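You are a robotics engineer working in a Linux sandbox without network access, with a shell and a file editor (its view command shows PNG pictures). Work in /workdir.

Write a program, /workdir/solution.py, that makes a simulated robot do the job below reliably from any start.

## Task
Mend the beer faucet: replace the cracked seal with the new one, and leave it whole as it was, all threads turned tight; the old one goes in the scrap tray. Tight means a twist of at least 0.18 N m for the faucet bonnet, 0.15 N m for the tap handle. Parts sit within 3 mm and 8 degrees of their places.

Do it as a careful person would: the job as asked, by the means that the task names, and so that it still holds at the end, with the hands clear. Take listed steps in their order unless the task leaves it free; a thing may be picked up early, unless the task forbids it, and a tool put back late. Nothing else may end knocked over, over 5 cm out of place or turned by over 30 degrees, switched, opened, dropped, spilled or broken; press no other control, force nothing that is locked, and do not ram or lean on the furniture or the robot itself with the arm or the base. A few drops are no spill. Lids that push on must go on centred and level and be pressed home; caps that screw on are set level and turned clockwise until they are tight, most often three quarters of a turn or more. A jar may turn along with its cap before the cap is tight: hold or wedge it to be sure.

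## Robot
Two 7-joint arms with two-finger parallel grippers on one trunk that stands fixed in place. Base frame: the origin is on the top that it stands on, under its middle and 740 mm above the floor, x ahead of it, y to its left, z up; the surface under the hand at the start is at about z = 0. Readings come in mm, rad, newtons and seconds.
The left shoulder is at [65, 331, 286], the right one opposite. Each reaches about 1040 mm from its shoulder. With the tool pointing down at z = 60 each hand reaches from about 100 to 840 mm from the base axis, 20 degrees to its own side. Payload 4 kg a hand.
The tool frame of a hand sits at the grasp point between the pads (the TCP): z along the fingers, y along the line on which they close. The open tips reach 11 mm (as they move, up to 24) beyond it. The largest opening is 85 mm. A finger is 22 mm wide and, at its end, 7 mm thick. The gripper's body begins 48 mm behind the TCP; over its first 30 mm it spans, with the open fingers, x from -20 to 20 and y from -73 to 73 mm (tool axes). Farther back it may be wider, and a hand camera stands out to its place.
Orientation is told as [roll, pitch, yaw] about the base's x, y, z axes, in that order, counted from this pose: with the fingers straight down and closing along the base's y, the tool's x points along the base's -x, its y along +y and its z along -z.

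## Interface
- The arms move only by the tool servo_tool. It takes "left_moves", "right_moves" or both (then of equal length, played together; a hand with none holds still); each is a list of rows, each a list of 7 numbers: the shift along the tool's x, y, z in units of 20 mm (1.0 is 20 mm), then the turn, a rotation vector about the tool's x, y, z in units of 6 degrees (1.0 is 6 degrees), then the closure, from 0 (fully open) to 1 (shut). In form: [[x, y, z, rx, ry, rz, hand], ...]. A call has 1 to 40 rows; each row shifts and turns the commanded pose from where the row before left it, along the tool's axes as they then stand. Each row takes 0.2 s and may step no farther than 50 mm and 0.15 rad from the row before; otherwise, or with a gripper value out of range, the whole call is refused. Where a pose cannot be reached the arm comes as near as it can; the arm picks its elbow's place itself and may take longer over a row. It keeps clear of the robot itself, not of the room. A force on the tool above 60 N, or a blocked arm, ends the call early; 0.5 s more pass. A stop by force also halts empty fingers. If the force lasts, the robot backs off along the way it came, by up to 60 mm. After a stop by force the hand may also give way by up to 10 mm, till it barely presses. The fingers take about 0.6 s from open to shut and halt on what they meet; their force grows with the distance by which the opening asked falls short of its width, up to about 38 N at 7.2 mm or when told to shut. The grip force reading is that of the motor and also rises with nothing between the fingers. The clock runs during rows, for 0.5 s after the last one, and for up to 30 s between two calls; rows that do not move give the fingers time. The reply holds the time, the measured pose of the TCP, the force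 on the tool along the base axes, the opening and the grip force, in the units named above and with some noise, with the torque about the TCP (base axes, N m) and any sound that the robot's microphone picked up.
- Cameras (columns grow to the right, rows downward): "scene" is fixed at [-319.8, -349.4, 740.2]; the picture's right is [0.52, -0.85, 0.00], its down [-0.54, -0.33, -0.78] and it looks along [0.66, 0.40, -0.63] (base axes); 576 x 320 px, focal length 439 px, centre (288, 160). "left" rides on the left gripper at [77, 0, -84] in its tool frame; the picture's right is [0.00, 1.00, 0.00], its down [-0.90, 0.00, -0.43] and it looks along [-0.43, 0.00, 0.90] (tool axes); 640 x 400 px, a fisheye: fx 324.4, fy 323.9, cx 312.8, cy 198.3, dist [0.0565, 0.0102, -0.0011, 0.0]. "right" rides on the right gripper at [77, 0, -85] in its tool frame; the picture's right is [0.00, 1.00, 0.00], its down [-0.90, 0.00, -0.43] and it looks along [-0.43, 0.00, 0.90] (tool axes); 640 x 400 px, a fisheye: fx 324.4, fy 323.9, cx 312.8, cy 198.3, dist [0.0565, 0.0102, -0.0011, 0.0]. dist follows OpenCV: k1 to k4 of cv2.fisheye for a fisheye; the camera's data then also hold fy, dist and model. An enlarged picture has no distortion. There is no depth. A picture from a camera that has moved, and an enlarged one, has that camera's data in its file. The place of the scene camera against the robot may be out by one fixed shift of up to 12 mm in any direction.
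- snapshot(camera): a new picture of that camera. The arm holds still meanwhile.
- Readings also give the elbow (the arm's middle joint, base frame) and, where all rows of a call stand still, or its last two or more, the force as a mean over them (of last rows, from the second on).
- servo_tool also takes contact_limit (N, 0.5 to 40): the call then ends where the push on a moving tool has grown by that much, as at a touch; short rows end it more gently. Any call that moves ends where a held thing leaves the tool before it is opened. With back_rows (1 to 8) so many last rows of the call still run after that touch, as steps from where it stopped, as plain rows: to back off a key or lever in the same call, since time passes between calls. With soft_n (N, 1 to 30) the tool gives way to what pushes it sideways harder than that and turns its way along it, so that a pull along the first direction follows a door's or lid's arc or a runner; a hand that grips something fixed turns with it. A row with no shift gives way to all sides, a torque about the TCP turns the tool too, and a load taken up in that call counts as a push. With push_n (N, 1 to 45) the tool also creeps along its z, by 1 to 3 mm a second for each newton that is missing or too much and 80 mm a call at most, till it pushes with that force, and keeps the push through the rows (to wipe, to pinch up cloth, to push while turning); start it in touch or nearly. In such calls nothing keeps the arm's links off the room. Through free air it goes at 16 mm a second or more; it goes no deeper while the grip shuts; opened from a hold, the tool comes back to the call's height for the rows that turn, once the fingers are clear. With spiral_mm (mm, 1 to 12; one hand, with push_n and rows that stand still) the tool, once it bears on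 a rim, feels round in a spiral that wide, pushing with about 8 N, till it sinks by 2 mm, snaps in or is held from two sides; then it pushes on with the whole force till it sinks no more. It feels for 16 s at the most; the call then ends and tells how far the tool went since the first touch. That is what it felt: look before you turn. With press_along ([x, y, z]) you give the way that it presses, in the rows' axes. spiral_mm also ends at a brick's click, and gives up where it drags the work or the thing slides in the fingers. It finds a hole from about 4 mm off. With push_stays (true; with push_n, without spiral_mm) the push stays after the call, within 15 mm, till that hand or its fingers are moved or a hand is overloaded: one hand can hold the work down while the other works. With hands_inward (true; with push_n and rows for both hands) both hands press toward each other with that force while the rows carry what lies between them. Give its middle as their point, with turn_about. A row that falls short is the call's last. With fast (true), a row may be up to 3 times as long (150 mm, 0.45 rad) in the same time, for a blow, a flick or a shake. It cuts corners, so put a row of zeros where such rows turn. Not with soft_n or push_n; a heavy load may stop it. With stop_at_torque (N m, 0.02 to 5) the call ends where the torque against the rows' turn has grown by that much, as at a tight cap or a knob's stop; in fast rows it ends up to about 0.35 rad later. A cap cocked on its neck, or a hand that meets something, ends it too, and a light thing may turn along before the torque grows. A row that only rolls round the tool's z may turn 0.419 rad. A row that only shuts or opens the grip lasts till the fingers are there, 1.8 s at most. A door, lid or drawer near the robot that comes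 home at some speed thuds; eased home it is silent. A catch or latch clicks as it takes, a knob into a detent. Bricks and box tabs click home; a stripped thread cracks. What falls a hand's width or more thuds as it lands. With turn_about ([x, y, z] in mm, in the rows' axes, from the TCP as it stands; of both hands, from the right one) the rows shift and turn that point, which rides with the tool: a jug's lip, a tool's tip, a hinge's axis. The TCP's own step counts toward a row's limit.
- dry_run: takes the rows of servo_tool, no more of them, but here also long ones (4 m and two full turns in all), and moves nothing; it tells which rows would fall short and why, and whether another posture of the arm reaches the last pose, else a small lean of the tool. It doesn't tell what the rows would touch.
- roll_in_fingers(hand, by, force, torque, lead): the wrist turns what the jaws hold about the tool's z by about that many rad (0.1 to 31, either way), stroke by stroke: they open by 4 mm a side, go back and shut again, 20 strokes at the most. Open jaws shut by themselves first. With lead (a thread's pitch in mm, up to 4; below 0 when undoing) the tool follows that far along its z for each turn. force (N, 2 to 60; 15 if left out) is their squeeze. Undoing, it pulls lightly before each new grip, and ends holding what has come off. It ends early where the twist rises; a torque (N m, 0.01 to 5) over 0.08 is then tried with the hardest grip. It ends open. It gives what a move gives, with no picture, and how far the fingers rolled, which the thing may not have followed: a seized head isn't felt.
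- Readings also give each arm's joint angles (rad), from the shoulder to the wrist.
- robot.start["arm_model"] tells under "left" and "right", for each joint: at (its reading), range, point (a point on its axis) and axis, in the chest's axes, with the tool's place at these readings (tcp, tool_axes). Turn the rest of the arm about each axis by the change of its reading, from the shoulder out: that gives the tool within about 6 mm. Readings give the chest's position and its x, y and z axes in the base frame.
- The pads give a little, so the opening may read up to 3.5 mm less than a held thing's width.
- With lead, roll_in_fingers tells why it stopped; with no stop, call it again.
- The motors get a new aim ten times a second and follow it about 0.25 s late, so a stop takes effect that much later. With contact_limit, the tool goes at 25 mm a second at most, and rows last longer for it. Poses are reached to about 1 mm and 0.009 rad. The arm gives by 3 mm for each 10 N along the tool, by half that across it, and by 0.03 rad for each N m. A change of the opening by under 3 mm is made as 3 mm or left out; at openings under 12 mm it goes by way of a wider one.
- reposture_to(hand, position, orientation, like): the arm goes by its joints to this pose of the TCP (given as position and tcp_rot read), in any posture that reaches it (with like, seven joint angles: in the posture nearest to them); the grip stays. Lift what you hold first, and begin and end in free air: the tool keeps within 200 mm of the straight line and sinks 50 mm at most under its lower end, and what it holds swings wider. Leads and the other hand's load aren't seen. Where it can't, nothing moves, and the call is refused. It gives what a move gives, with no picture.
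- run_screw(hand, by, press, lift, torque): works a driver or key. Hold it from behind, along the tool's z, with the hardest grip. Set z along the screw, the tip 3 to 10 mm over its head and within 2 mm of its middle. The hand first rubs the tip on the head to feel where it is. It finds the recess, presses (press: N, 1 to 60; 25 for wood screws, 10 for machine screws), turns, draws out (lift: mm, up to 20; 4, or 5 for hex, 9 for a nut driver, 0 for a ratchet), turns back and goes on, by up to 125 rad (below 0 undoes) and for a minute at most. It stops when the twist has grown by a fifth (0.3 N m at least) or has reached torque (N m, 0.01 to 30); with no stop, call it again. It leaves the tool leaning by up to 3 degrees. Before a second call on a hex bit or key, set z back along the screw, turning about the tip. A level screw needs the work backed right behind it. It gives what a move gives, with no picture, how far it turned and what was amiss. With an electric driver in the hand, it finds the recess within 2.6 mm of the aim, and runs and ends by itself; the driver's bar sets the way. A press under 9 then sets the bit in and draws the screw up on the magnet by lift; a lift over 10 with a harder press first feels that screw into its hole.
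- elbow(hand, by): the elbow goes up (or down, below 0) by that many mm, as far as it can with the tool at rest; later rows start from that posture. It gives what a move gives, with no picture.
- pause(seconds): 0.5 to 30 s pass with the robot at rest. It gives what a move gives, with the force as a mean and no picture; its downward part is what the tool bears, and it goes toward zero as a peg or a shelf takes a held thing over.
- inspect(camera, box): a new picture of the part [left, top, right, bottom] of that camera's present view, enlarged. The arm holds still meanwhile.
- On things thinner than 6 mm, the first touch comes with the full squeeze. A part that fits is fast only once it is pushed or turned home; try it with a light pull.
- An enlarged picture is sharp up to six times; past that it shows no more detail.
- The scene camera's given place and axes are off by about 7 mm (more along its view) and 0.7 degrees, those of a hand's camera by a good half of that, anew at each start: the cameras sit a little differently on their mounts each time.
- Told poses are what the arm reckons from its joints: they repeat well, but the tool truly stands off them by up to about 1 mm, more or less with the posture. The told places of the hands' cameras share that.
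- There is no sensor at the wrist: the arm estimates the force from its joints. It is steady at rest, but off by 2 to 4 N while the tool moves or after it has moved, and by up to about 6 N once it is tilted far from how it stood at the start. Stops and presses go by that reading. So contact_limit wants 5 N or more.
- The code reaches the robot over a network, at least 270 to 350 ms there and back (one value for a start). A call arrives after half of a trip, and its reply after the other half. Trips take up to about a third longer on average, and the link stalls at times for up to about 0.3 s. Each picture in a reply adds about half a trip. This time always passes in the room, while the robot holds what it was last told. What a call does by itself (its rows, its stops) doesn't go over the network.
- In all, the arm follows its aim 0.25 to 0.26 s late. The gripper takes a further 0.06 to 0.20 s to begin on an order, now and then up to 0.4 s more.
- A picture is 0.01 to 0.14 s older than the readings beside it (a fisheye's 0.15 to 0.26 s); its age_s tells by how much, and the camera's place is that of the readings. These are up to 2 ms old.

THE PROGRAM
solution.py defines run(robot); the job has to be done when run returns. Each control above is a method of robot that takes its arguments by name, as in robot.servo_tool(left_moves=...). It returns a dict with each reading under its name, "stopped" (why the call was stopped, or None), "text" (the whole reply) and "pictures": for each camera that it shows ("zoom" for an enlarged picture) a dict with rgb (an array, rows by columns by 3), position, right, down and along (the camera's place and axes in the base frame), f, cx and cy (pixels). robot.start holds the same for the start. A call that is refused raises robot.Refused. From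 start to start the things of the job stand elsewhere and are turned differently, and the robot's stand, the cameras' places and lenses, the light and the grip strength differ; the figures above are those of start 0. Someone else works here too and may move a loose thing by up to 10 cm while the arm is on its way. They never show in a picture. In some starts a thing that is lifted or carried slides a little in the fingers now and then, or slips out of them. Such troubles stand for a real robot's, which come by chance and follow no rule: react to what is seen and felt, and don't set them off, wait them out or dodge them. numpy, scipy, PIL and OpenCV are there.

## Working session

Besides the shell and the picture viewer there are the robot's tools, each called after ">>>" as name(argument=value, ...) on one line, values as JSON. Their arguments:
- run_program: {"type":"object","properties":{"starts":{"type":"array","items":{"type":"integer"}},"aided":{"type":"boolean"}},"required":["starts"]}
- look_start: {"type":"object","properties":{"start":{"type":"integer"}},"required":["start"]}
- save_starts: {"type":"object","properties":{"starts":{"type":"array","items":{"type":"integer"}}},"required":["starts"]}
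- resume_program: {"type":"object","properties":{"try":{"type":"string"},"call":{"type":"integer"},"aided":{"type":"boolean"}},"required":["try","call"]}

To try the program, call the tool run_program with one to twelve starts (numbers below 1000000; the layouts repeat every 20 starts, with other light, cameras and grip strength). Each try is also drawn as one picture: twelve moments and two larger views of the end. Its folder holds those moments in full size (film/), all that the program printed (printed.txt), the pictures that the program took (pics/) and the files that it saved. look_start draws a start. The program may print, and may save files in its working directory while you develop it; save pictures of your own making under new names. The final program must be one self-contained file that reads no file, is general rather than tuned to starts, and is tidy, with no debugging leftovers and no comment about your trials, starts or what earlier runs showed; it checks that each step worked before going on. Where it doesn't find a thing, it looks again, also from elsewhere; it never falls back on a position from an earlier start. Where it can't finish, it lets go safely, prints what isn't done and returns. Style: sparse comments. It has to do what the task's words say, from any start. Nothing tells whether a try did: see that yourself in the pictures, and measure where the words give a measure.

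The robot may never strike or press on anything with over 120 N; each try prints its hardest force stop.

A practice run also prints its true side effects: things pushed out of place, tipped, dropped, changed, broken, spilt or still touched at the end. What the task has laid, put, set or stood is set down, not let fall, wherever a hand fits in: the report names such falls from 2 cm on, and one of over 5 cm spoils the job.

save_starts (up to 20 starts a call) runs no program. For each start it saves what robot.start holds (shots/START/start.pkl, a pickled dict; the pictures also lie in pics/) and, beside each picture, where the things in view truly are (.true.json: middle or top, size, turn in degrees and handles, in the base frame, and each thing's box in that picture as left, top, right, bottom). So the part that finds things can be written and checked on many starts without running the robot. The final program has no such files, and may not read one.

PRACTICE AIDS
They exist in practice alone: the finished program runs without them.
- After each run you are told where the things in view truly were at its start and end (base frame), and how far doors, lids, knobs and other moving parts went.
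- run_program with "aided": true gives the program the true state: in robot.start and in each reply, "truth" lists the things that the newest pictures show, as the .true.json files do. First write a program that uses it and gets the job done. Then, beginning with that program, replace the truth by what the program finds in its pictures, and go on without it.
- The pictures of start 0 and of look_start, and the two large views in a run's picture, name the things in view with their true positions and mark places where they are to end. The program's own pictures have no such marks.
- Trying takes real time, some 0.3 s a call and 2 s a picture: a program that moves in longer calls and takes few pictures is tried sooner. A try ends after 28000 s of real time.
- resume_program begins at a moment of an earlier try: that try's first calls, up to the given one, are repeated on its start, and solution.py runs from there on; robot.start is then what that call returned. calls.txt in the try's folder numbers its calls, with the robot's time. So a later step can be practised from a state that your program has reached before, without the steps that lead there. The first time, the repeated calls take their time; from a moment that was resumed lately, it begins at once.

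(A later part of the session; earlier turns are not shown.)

>>> run_program(starts=[1,3], aided=true)

```text
start 1: the program ran to its end; ended at 559 s after 226 calls; force stops 0; side effects: none; picture: runs/013_start1/film.png
truly, at the start (base frame, mm): new seal middle [231.0, -106.0, 5.0], turned 13.0 degrees; brass ferrule middle [173.0, -10.0, 96.0], turned -90.0 degrees; faucet bonnet middle [173.0, -10.0, 77.0], turned -90.0 degrees; tap handle middle [173.0, -10.0, 136.0], turned -90.0 degrees; scrap top [116.0, 172.0, 4.0], turned -91.0 degrees; faucet leaflet middle [504.0, 54.0, 133.0], turned -86.0 degrees; long brown tile middle [278.0, 305.0, 6.0], turned -90.0 degrees
truly, at the end (base frame, mm): new seal middle [173.0, -10.0, 73.0], turned 109.0 degrees; brass ferrule middle [173.0, -9.0, 96.0], turned 138.0 degrees; faucet bonnet middle [173.0, -10.0, 77.0], turned -116.0 degrees; tap handle middle [173.0, -10.0, 136.0], turned -102.0 degrees; cracked seal middle [116.0, 172.0, 9.0], turned -76.0 degrees; scrap top [116.0, 172.0, 4.0], turned -91.0 degrees; scrap tray middle [116.0, 172.0, 11.0], turned -91.0 degrees; peg block middle [220.0, -200.0, 12.0], turned -90.0 degrees; short white tile middle [145.0, 275.0, 6.0], turned 0.0 degrees; faucet leaflet middle [504.0, 54.0, 133.0], turned -86.0 degrees; long brown tile middle [278.0, 305.0, 6.0], turned -90.0 degrees; short black tile middle [220.0, 320.0, 6.0], turned -90.0 degrees; small teal tile middle [140.0, 334.0, 6.0], turned -90.0 degrees; mosaic sample middle [399.0, 590.0, 77.0], turned -90.0 degrees
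.1] w 19.2 part [173.0, -9.0, 96.0] 138.0 0 inhand [ 0.8 -0.5 20.1] ['stopped in row 11 (right hand): the force on the tool changed by as much as was asked; the commanded']
 425.1 done     ferrule tcp [172.8 -10.1 150.3] w 34.8 part [173.0, -9.0, 96.0] 138.0 0 inhand [ 1.2 -0.2 54.3] 
 426.9 known    handle  tcp [173.  -10.  150.5] w 50.7 part [303.0, -120.0, 34.0] -98.0 0 inhand [-59.7 159.5 116.5] 
 430.2 above    handle  tcp [ 303.2 -119.9  117.1] w 50.7 part [303.0, -120.0, 34.0] -98.0 0 inhand [-0.1 -0.3 83.1] 
 433.2 at       handle  tcp [ 303.1 -120.1   57.4] w 50.7 part [303.0, -120.0, 34.0] -98.0 0 inhand [-0.  -0.2 23.4] 
 435.1 grip     handle  tcp [ 303.  -120.    57.4] w 26.6 part [303.0, -120.0, 34.0] -98.0 0 inhand [ 0.  -0.1 23.4] 
 438.1 over     handle  tcp [172.3 -10.1 183.4] w 26.6 part [172.0, -10.0, 160.0] -68.0 1 inhand [-0.1 -0.2 23.4] 
 438.1 seen     handle  tcp [172.3 -10.1 183.4] w 26.6 part [172.0, -10.0, 160.0] -68.0 1 inhand [-0.1 -0.2 23.4] 
 441.7 down     handle  tcp [173.2  -9.9 164.1] w 26.6 part [173.0, -10.0, 141.0] -68.0 0 inhand [-0.1 -0.2 23.1] ['stopped in row 5 (right hand): the force on the tool changed by as much as was asked; the commanded ']
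 452.1 turn     handle  tcp [172.8  -9.9 163.3] w 26.3 part [173.0, -10.0, 140.0] 23.0 0 inhand [ 0.2 -0.1 23.3] 
 461.6 turn     handle  tcp [172.8  -9.7 162.2] w 26.3 part [173.0, -10.0, 139.0] 114.0 0 inhand [ 0.4  0.  23.2] 
 477.5 test     handle  tcp [172.7 -10.1 161.8] w 38.9 part [173.0, -10.0, 139.0] 68.0 0 inhand [ 0.4  0.  22.8] ['fingers rolled: 0.803', 'strokes: 1']
 488.9 turn     handle  tcp [173.2 -10.2 161.7] w 26.3 part [173.0, -10.0, 138.0] 159.0 0 inhand [-0.1  0.1 23.7] 
 498.1 turn     handle  tcp [173.3 -10.2 160.1] w 25.9 part [173.0, -10.0, 137.0] -110.0 0 inhand [-0.3  0.3 23.1] 
 507.7 turn     handle  tcp [172.9 -10.3 158.7] w 25.9 part [173.0, -10.0, 136.0] -19.0 0 inhand [-0.2 -0.2 22.7] 
 517.0 turn     handle  tcp [172.7  -9.3 158.3] w 27.4 part [173.0, -10.0, 136.0] -101.0 0 inhand [ 0.8  0.2 22.3] 
 526.5 turn     handle  tcp [172.8  -9.4 157.1] w 27.4 part [173.0, -10.0, 136.0] -102.0 0 inhand [ 0.6  0.2 21.1] 
 547.8 test     handle  tcp [173.1  -9.9 156. ] w 39.2 part [173.0, -10.0, 136.0] -102.0 0 inhand [-0.1 -0.1 20. ] ['fingers rolled: 0.0', 'strokes: 2', 'stopped: the twist at the wrist rose to the torque asked for']
 558.3 done     handle  tcp [173.2  -9.9 200.5] w 39.2 part [173.0, -10.0, 136.0] -102.0 0 inhand [ 0.1 -0.2 64.5]

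start 3: the program ran to its end; ended at 579 s after 234 calls; force stops 0; side effects: none; picture: runs/013_start3/film.png
truly, at the start (base frame, mm): new seal middle [71.0, -187.0, 5.0], turned -29.0 degrees; brass ferrule middle [223.0, -160.0, 96.0], turned -90.0 degrees; faucet bonnet middle [223.0, -160.0, 77.0], turned -90.0 degrees; tap handle middle [223.0, -160.0, 136.0], turned -90.0 degrees; scrap top [157.0, -5.0, 4.0], turned -94.0 degrees; faucet leaflet middle [555.0, -183.0, 133.0], turned -89.0 degrees; peg block middle [270.0, -350.0, 12.0], turned -90.0 degrees
truly, at the end (base frame, mm): brass ferrule middle [223.0, -160.0, 96.0], turned 140.0 degrees; faucet bonnet middle [223.0, -160.0, 77.0], turned -113.0 degrees; tap handle middle [223.0, -160.0, 136.0], turned -101.0 degrees; cracked seal middle [157.0, -5.0, 9.0], turned -95.0 degrees; scrap top [157.0, -5.0, 4.0], turned -94.0 degrees; scrap tray middle [157.0, -5.0, 11.0], turned -94.0 degrees; peg block middle [270.0, -350.0, 12.0], turned -90.0 degrees; faucet leaflet middle [555.0, -183.0, 133.0], turned -89.0 degrees; short white tile middle [195.0, 125.0, 6.0], turned 0.0 degrees; long brown tile middle [328.0, 155.0, 6.0], turned -90.0 degrees; short black tile middle [270.0, 170.0, 6.0], turned -90.0 degrees
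own     ferrule tcp [ 222.8 -160.7  116.1] w 20.4 part [223.0, -160.0, 96.0] 140.0 0 inhand [-0.6 -0.4 20.1] ['stopped in row 11 (left hand): the force on the tool changed by as much as was asked; the commanded ']
 438.5 done     ferrule tcp [ 222.5 -160.4  149.7] w 35.1 part [223.0, -160.0, 96.0] 140.0 0 inhand [-0.3 -0.6 53.7] 
 440.5 known    handle  tcp [ 222.5 -160.3  150. ] w 50.4 part [364.0, -119.0, 34.0] -36.0 0 inhand [   5.  -147.3  116. ] 
 443.6 above    handle  tcp [ 364.1 -118.8  116.9] w 50.4 part [364.0, -119.0, 34.0] -36.0 0 inhand [ 0.4  0.2 82.9] 
 446.5 at       handle  tcp [ 364.3 -118.6   56.3] w 50.4 part [364.0, -119.0, 34.0] -36.0 0 inhand [ 0.1  0.5 22.3] 
 448.4 grip     handle  tcp [ 364.3 -118.8   56.8] w 27.6 part [364.0, -119.0, 34.0] -36.0 1 inhand [-0.   0.3 22.8] 
 451.2 over     handle  tcp [ 222.8 -160.4  183.1] w 27.6 part [223.0, -160.0, 160.0] -63.0 1 inhand [-0.4 -0.4 23.1] 
 451.2 seen     handle  tcp [ 222.8 -160.4  183.1] w 27.6 part [223.0, -160.0, 160.0] -63.0 1 inhand [-0.4 -0.4 23.1] 
 455.0 down     handle  tcp [ 222.7 -160.3  163.6] w 27.2 part [223.0, -160.0, 141.0] -63.0 0 inhand [-0.3 -0.4 22.6] 
 466.5 turn     handle  tcp [ 222.3 -159.9  159.5] w 27.2 part [223.0, -160.0, 140.0] 27.0 0 inhand [-0.6  0.3 19.5] 
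 476.3 turn     handle  tcp [ 222.2 -160.1  158. ] w 27.2 part [223.0, -160.0, 139.0] 117.0 0 inhand [-0.6  0.4 19. ] 
 493.0 test     handle  tcp [ 222.8 -159.9  157.2] w 39.2 part [223.0, -160.0, 139.0] 70.0 0 inhand [ 0.  -0.2 18.2] ['fingers rolled: 0.803', 'strokes: 1']
 504.7 turn     handle  tcp [ 222.8 -160.3  156.9] w 27.2 part [223.0, -160.0, 138.0] 160.0 0 inhand [-0.   0.4 18.9] 
 514.9 turn     handle  tcp [ 222.2 -160.   155.3] w 27.2 part [223.0, -160.0, 137.0] -110.0 0 inhand [-0.7  0.4 18.3] 
 524.9 turn     handle  tcp [ 222.4 -160.1  154.3] w 27.2 part [223.0, -160.0, 136.0] -20.0 0 inhand [-0.5  0.4 18.3] 
 535.3 turn     handle  tcp [ 223.  -160.7  153.4] w 28.0 part [223.0, -160.0, 136.0] -100.0 0 inhand [ 0.3  0.7 17.4] 
 545.7 turn     handle  tcp [ 223.2 -160.4  151.7] w 28.0 part [223.0, -160.0, 136.0] -101.0 0 inhand [ 0.4  0.3 15.7] 
 567.7 test     handle  tcp [ 222.8 -160.5  151.7] w 41.2 part [223.0, -160.0, 136.0] -101.0 0 inhand [-0.4 -0.3 15.7] ['fingers rolled: 0.0', 'strokes: 2', 'stopped: the twist at the wrist rose to the torque asked for']
 578.7 done     handle  tcp [ 222.5 -160.1  200.4] w 38.4 part [223.0, -160.0, 136.0] -101.0 0 inhand [ 0.2 -0.8 64.4]
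```

```bash
cd /workdir && ls && cat dev/motion.py && cat dev/aided1.py
```

```text
dev
pics
runs
shots
solution.py
start0
import cv2
import numpy as np
from scipy import ndimage, optimize
from scipy.spatial.transform import Rotation

DOWN = np.diag([-1.0, 1.0, -1.0])
TIP = 24.0
SWING = 2.35


class Trouble(Exception):
    pass


def wrap(angle):
    return (angle + np.pi) % (2 * np.pi) - np.pi


def tool_axes(yaw, lean=0.0):
    return Rotation.from_euler('xyz', [0.0, lean, yaw]).as_matrix() @ DOWN


def at(xy, z):
    return np.array([xy[0], xy[1], z], float)


class Hand:
    def __init__(self, robot, side):
        self.robot, self.side = robot, side
        self.sign = 1.0 if side == 'left' else -1.0
        self.shoulder = np.array(robot.start['arm_model'][side]['point'][0][:2])
        self.closure = 0.0
        self.read(robot.start)
        self.sync()

    def read(self, reply):
        self.reply = reply
        self.position = np.array(reply[self.side + '_position'], float)
        self.axes = Rotation.from_euler('xyz', reply[self.side + '_tcp_rot']).as_matrix() @ DOWN
        self.width = reply[self.side + '_width']
        self.force = np.array(reply[self.side + '_force'], float)
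        return reply

    def sync(self, share=1.0):
        if share == 1.0:
            self.aim, self.aim_axes = self.position.copy(), self.axes.copy()
            return
        self.aim = self.aim + share * (self.position - self.aim)
        turn = Rotation.from_matrix(self.aim_axes.T @ self.axes).as_rotvec()
        self.aim_axes = self.aim_axes @ Rotation.from_rotvec(share * turn).as_matrix()

    def mid_yaw(self, xy):
        d = np.asarray(xy)[:2] - self.shoulder
        return np.arctan2(d[1], d[0]) - np.pi

    @property
    def yaw(self):
        mid = self.mid_yaw(self.aim)
        return mid + wrap(np.arctan2(-self.aim_axes[0, 1], self.aim_axes[1, 1]) - mid)

    @property
    def lean(self):
        flat = Rotation.from_euler('z', -self.yaw).apply(self.aim_axes[:, 2])
        return np.arctan2(-flat[0], -flat[2])

    def rows(self, way, step=40.0, turn=0.14):
        rows, p, axes = [], self.aim, self.aim_axes
        last = np.array([*p, self.yaw, self.lean])
        for point, yaw, lean in way:
            goal = np.array([*point, yaw, lean])
            change = goal - last
            n = max(1, int(np.ceil(max(np.linalg.norm(change[:3]) / step, np.linalg.norm(change[3:]) / turn))))
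            for k in range(1, n + 1):
                pose = last + change * k / n
                ahead = tool_axes(*pose[3:])
                spin = np.degrees(Rotation.from_matrix(axes.T @ ahead).as_rotvec())
                rows.append([*(axes.T @ (pose[:3] - p) / 20).tolist(), *(spin / 6).tolist(), self.closure])
                p, axes = pose[:3], ahead
            last = goal
        return rows

    def still(self, n=1):
        return [[0.0] * 6 + [self.closure]] * n

    def play(self, rows, **options):
        for i in range(0, len(rows), 40):
            reply = self.read(self.robot.servo_tool(**{self.side + '_moves': rows[i:i + 40]}, **options))
            before = self.aim
            for row in rows[i:i + 40]:
                self.aim = self.aim + self.aim_axes @ np.array(row[:3]) * 20
                self.aim_axes = self.aim_axes @ Rotation.from_rotvec(np.radians(row[3:6]) * 6).as_matrix()
            if reply['stopped']:
                line = self.aim - before
                if "row's line" in reply['stopped'] and line.any():
                    self.aim = before + line * ((self.position - before) @ line) / (line @ line)
                else:
                    self.sync()
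                return False
        if 'push_n' in options:
            self.sync()
        return True

    def off(self):
        return np.linalg.norm(self.position - self.aim), Rotation.from_matrix(self.axes.T @ self.aim_axes).magnitude()

    def move(self, point, yaw=None, lean=0.0, via=(), step=40.0):
        yaw = self.yaw if yaw is None else yaw
        way = [*via, (point, yaw, lean)]
        for _ in range(3):
            if not self.play(self.rows(way, step) + self.still()):
                return False
            shift, turn = self.off()
            if shift < 2.0 and turn < 0.015:
                self.sync(0.25)
                return True
            print('   resync', self.position - self.aim, turn)
            self.sync()
            way = way[-1:]
        return False

    def feel(self, point, limit=8.0, step=3.0):
        return self.play(self.rows([(point, self.yaw, self.lean)], step), contact_limit=limit)

    def jaws(self, opening):
        self.closure = float(np.clip(1 - opening / 85.0, 0, 1))
        self.play(self.still())
        return self.width

    def roll_rows(self, angle, rise=0.0):
        n = int(np.ceil(abs(angle) / 0.4)) or 1
        return [[0.0, 0.0, -rise / n / 20, 0.0, 0.0, float(np.degrees(angle) / n / 6), self.closure]] * n

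    def unfold(self, point):
        yaw = self.mid_yaw(point)
        like = [float(-self.sign * (yaw + np.pi)), 0.2, 0.0, 1.5, 0.0, 1.45, 0.0]
        self.read(self.robot.reposture_to(hand=self.side, position=[float(v) for v in point],
                                          orientation=[0.0, 0.0, float(wrap(yaw))], like=like))
        self.sync()

    def can_follow(self, way):
        rows = self.rows(way, 400.0, 1.0)
        return 'every row is in reach' in self.robot.dry_run(**{self.side + '_moves': rows})['text']
import pickle
NAMES={'handle':'tap handle','ferrule':'brass ferrule','bonnet':'faucet bonnet','ring':'friction ring','old':'cracked seal','new':'new seal'}
SIZE={'handle':(26.4,68),'ferrule':(21,12),'bonnet':(30,26),'ring':(18,8),'old':(18,9),'new':(18,9)}
HOLD={'handle':57.0,'ferrule':26.0,'bonnet':29.0,'ring':25.3,'old':25.5,'new':25.5}
class Job:
    def __init__(s,robot):
        s.robot=robot; s.truth={}; s.note(robot.start); s.data=[]
        s.hands={k:Hand(robot,k) for k in ('left','right')}
    def note(s,r):
        for t in r.get('truth',[]):
            o=s.truth.get(t['name'])
            if o and 'centre' in t and t['name'] in ('scrap tray','peg block','faucet leaflet') and np.linalg.norm(np.subtract(o['centre'],t['centre']))>3: print('MOVED',t['name'],o['centre'],t['centre'])
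            s.truth[t['name']]=t
    def c(s,k): return np.array(s.truth[NAMES.get(k,k)]['centre'])
    def shot(s,H,tag,pt=None,half=0):
        if pt is None: r=s.robot.snapshot(camera=H.side); pic=r['pictures'][H.side]
        else:
            d=H.axes.T@(pt-H.position)-[77,0,-84.5]; x,y,z=d[1],d@[-0.9026,0,-0.4303],d@[-0.4303,0,0.9026]
            rr=np.hypot(x,y); th=np.arctan2(rr,z); td=th*(1+.0565*th**2); u,v=312.8+324.4*td*x/rr,198.3+324*td*y/rr
            r=s.robot.inspect(camera=H.side,box=[int(max(0,u-half)),int(max(0,v-half)),int(min(640,u+half)),int(min(400,v+half))]); pic=r['pictures']['zoom']
        s.note(r)
        s.data.append(dict(tag=tag,side=H.side,pic={k:(v if k!='rgb' else cv2.imencode('.png',v)[1]) for k,v in pic.items()},p=H.position.copy(),R=H.axes.copy(),w=H.width,q=H.reply[H.side+'_joint angles'],truth=dict(s.truth)))
    def log(s,tag,k):
        H=s.H; s.note(H.reply); t=s.truth.get(NAMES[k])
        if t is None: print(tag,k,'not seen'); return
        d=H.axes.T@(np.array(t['centre'])-H.position)
        x=[l[:100] for l in H.reply['text'].split('\n') if not l.startswith(('left','right','chest','time_s','stops so'))]
        print('%6.1f %-8s %-7s'%(H.reply['time_s'],tag,k),'tcp',H.position,'w',H.width,'part',t['centre'],t['yaw'],t['tilt'],'inhand',d.round(1),x or '')
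    def clear(s,xy,yaw):
        R=tool_axes(yaw); P=np.array([[x,y,z] for x,y,z in [(0,30,24),(0,-30,24),(0,65,-45),(0,-65,-45),(100,20,-65),(100,-20,-65),(-40,0,-80),(90,0,-170)]])@R.T+at(xy,25)
        d=[np.maximum(np.linalg.norm(P[:,:2],axis=1)-50,P[:,2]-130)]
        if np.linalg.norm(xy-s.axis)>5: d.append(np.maximum(np.linalg.norm(P[:,:2]-s.axis-s.back*20,axis=1)-45,P[:,2]-115))
        t=s.truth['faucet leaflet']; a=np.radians(t['yaw']+90); u=np.array([np.cos(a),np.sin(a)])
        d.append(-((P[:,:2]-t['centre'][:2])@u+96)+0.4*P[:,2])
        return np.min(d)
    def pick_yaw(s,xy):
        H=s.H; m=H.mid_yaw(xy); c=sorted(np.linspace(-2.2,2.2,23),key=lambda p:-min(s.clear(xy,m+p),30)+abs(p))
        for p in c[:8]:
            if H.can_follow([(at(xy,200),m+p,0),(at(xy,25),m+p,0)]): return m+p
        raise Trouble('no reach %s'%xy)
    def over(s,xy,yaw,z=200):
        H=s.H
        if not H.move(at(xy,z),yaw,via=[(at(H.aim,200),H.yaw,0),(at(xy,200),yaw,0)]): print('MOVE STOPPED',H.reply['stopped'],H.position,xy,z)
    def stroke(s,sign):
        H=s.H; H.closure=1.0; rows=H.still()+H.roll_rows(sign*2*SWING,-sign*1.25*SWING/np.pi)
        if not H.play(rows): print('stroke stopped',H.reply['stopped'])
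    def back_stroke(s,sign,k):
        H=s.H; H.closure=1-(SIZE[k][0]+12)/85
        if not H.play(H.still()+H.roll_rows(-sign*2*SWING)): print('back stopped',H.reply['stopped'])
    def unscrew(s,k,foot,turns):
        H=s.H; m=H.mid_yaw(s.axis); H.jaws(SIZE[k][0]+14)
        s.over(s.axis,m-SWING,foot+HOLD[k])
        for i in range(9):
            s.stroke(-1); s.log('undo',k)
            if i+1>=turns/0.75:
                z=H.aim[2]
                if H.feel(at(s.axis,z+8),10,2) and H.position[2]>z+6: break
                s.log('pull',k); H.move(at(s.axis,z))
            s.back_stroke(-1,k)
        s.log('off',k)
    def park(s,k,xy,floor=0):
        H=s.H
        H.feel(at(s.axis,125+HOLD[k]),15,5); s.log('lifted',k)
        yaw=s.pick_yaw(xy); s.over(xy,yaw,floor+HOLD[k]+30); s.log('carried',k)
        s.shot(H,'held '+k,H.position-[0,0,HOLD[k]-SIZE[k][1]/2],110 if k=='handle' else 60); s.log('seen',k)
        if H.width<5: raise Trouble('dropped')
        H.move(at(xy,floor+HOLD[k]+8)); H.feel(at(xy,floor+HOLD[k]-10),7,2); s.log('down',k)
        H.jaws(SIZE[k][0]+16); H.move(at(xy,floor+HOLD[k]+60)); s.log('let go',k)
    def pick(s,k):
        H=s.H; H.jaws(SIZE[k][0]+24); s.log('known',k)
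        for i in range(3):
            xy=s.c(k)[:2]; yaw=s.pick_yaw(xy); s.over(xy,yaw,HOLD[k]+60); s.shot(H,'above '+k); s.log('above',k)
            if np.linalg.norm(s.c(k)[:2]-xy)<4: break
            print('MOVED',k,xy,s.c(k))
        s.shot(H,'near '+k,s.c(k),90 if k=='handle' else 50)
        H.move(at(xy,HOLD[k]),step=15); s.shot(H,'at '+k,s.c(k),110 if k=='handle' else 60); s.log('at',k)
        H.jaws(0); s.log('grip',k)
        if H.width<5: raise Trouble('missed')
    def put(s,k,foot):
        H=s.H; s.over(s.axis,H.mid_yaw(s.axis),114+HOLD[k]+12); s.log('over',k)
        s.shot(H,'over '+k,H.position-[0,0,HOLD[k]-SIZE[k][1]/2],110 if k=='handle' else 60); s.log('seen',k)
        if H.width<5: raise Trouble('dropped')
        e=s.c(k)[:2]-H.position[:2]; xy=s.axis-(e if np.linalg.norm(e)>1.3 else 0)
        H.move(at(xy,114+HOLD[k]+4)); H.feel(at(xy,foot+HOLD[k]-4),8,3); s.log('down',k)
        if H.position[2]>foot+HOLD[k]+2.5:
            H.play(H.still(3),push_n=8,spiral_mm=3); s.log('SPIRAL',k)
    def screw(s,k,n):
        H=s.H; m=H.mid_yaw(s.axis); H.jaws(SIZE[k][0]+12); H.move(at(s.axis,H.aim[2]),m+SWING)
        for i in range(n):
            s.stroke(1); s.log('turn',k); s.back_stroke(1,k)
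            if i in (1,n-1):
                H.move(at(s.axis,H.aim[2]),m)
                H.read(s.robot.roll_in_fingers(hand=H.side,by=0.8,force=38,torque=0.25,lead=1.25)); H.sync(); s.log('test',k)
                H.jaws(SIZE[k][0]+12); H.move(at(s.axis,H.aim[2]),m+SWING)
    def run(s):
        L,R=s.hands['left'],s.hands['right']
        for H in (L,R): H.move(at(H.aim,450))
        L.unfold([300,490,450]); R.unfold([320,-60,420])
        def survey(H,p):
            m=H.mid_yaw(p)
            for a in (-SWING,-SWING/3,SWING/3,SWING):
                if a==-SWING: H.move(np.array(p,float),m+a)
                else: H.play(H.roll_rows(-2*SWING/3)+H.still())
                s.shot(H,'survey')
        survey(R,[320,-30,350])
        s.axis=s.c('handle')[:2]; a=np.radians(s.truth['tap handle']['yaw']+90); s.back=np.array([np.cos(a),np.sin(a)])
        def margin(H): return min(np.linalg.norm(s.c(k)[:2]-H.shoulder)+b for k,b in (('handle',0),('new',0),('scrap tray',35)))
        H=s.H=max((R,L),key=margin); print('main',H.side,margin(R),margin(L))
        if H is L: R.move(np.array([300,-490,450.]),R.mid_yaw([300,-490])); L.move(at(s.axis,350),L.mid_yaw(s.axis))
        survey(H,at(s.axis,300))
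        m=H.mid_yaw(s.axis); H.move(at(s.axis,200),m+SWING)
        for i in range(4):
            if i: H.play(H.roll_rows(2*SWING/3)+H.still())
            s.shot(H,'faucet',at(s.axis,135),100)
        spots=[]
        things=[np.array(t['centre'][:2]) for n,t in s.truth.items() if n in('new seal',) or 'tile' in n]
        def free(p):
            d=[np.linalg.norm(p-q)-15 for q in things+spots]+[np.linalg.norm(p-s.axis-s.back*15)-75,np.linalg.norm(p-s.c('scrap tray')[:2])-65,np.linalg.norm(p)-90,min(np.linalg.norm(p-s.axis-np.array([[s.back[0],-s.back[1]],[s.back[1],s.back[0]]])@[x,-190]) for x in range(-20,120,20))-30]
            t=s.truth['faucet leaflet']; a=np.radians(t['yaw']+90); d.append(-((p-t['centre'][:2])@[np.cos(a),np.sin(a)]+96))
            return min(d)
        G=[s.axis+[x,y] for x in range(-250,251,10) for y in range(-250,251,10)]
        G=[p for p in G if 270<np.linalg.norm(p-H.shoulder)<620 and p[0]>90 and min(np.linalg.norm(p-h.shoulder) for h in (L,R))>160]
        for i in range(4): spots.append(max(G,key=lambda p:min(free(p),55)-0.05*np.linalg.norm(p-s.axis)))
        print('spots',spots)
        s.unscrew('handle',102,3.7); s.park('handle',spots[3])
        def lift(k,foot):
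            H.jaws(SIZE[k][0]+16); s.over(s.axis,m,150); s.shot(H,'stack '+k,at(s.axis,92),60)
            H.move(at(s.axis,foot+HOLD[k]),step=15); H.jaws(0); s.log('grip',k)
        lift('ferrule',s.c('ferrule')[2]-6); s.park('ferrule',spots[2])
        H.jaws(45); s.over(s.axis,m,150); s.shot(H,'stack bonnet',at(s.axis,92),60)
        z=s.c('bonnet')[2]-13; s.unscrew('bonnet',z,(68-z)/1.3); s.park('bonnet',spots[1])
        lift('ring',78); s.park('ring',spots[0])
        lift('old',69); H.feel(at(s.axis,150),15,5)
        for i in range(3):
            xy=s.c('scrap tray')[:2]; d=xy-H.shoulder; n=np.linalg.norm(d)
            if n<250: xy=H.shoulder+d*250/n
            c0=s.c('scrap tray'); s.over(xy,s.pick_yaw(xy),130); s.shot(H,'tray'); s.log('tray','old')
            if np.linalg.norm(c0-s.c('scrap tray'))<5: break
        H.move(at(xy,40)); H.feel(at(xy,20),7,2); s.log('down','old'); H.jaws(32); H.move(at(xy,130)); s.shot(H,'tray done'); s.log('let go','old')
        s.over(s.axis,m,150); s.shot(H,'stack bare',at(s.axis,92),60)
        for k,foot in (('new',69),('ring',78),('bonnet',68),('ferrule',90),('handle',107)):
            s.pick(k); s.put(k,foot)
            if k in ('bonnet','handle'): s.screw(k,5 if k=='bonnet' else 7)
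            else: H.jaws(SIZE[k][0]+14)
            s.over(s.axis,m,200 if k=='handle' else 150); s.shot(H,'done '+k,at(s.axis,135 if k=='handle' else 92),100 if k=='handle' else 60); s.log('done',k)
def run(robot):
    np.set_printoptions(suppress=True,linewidth=200)
    j=Job(robot)
    try: j.run()
    except Trouble as e:
        print('TROUBLE',e); H=j.H; H.jaws(85); H.move(at(H.aim,260)); j.shot(H,'lost')
        for k in NAMES: j.log('lost',k)
    finally: pickle.dump(j.data,open('data.pkl','wb'))
```

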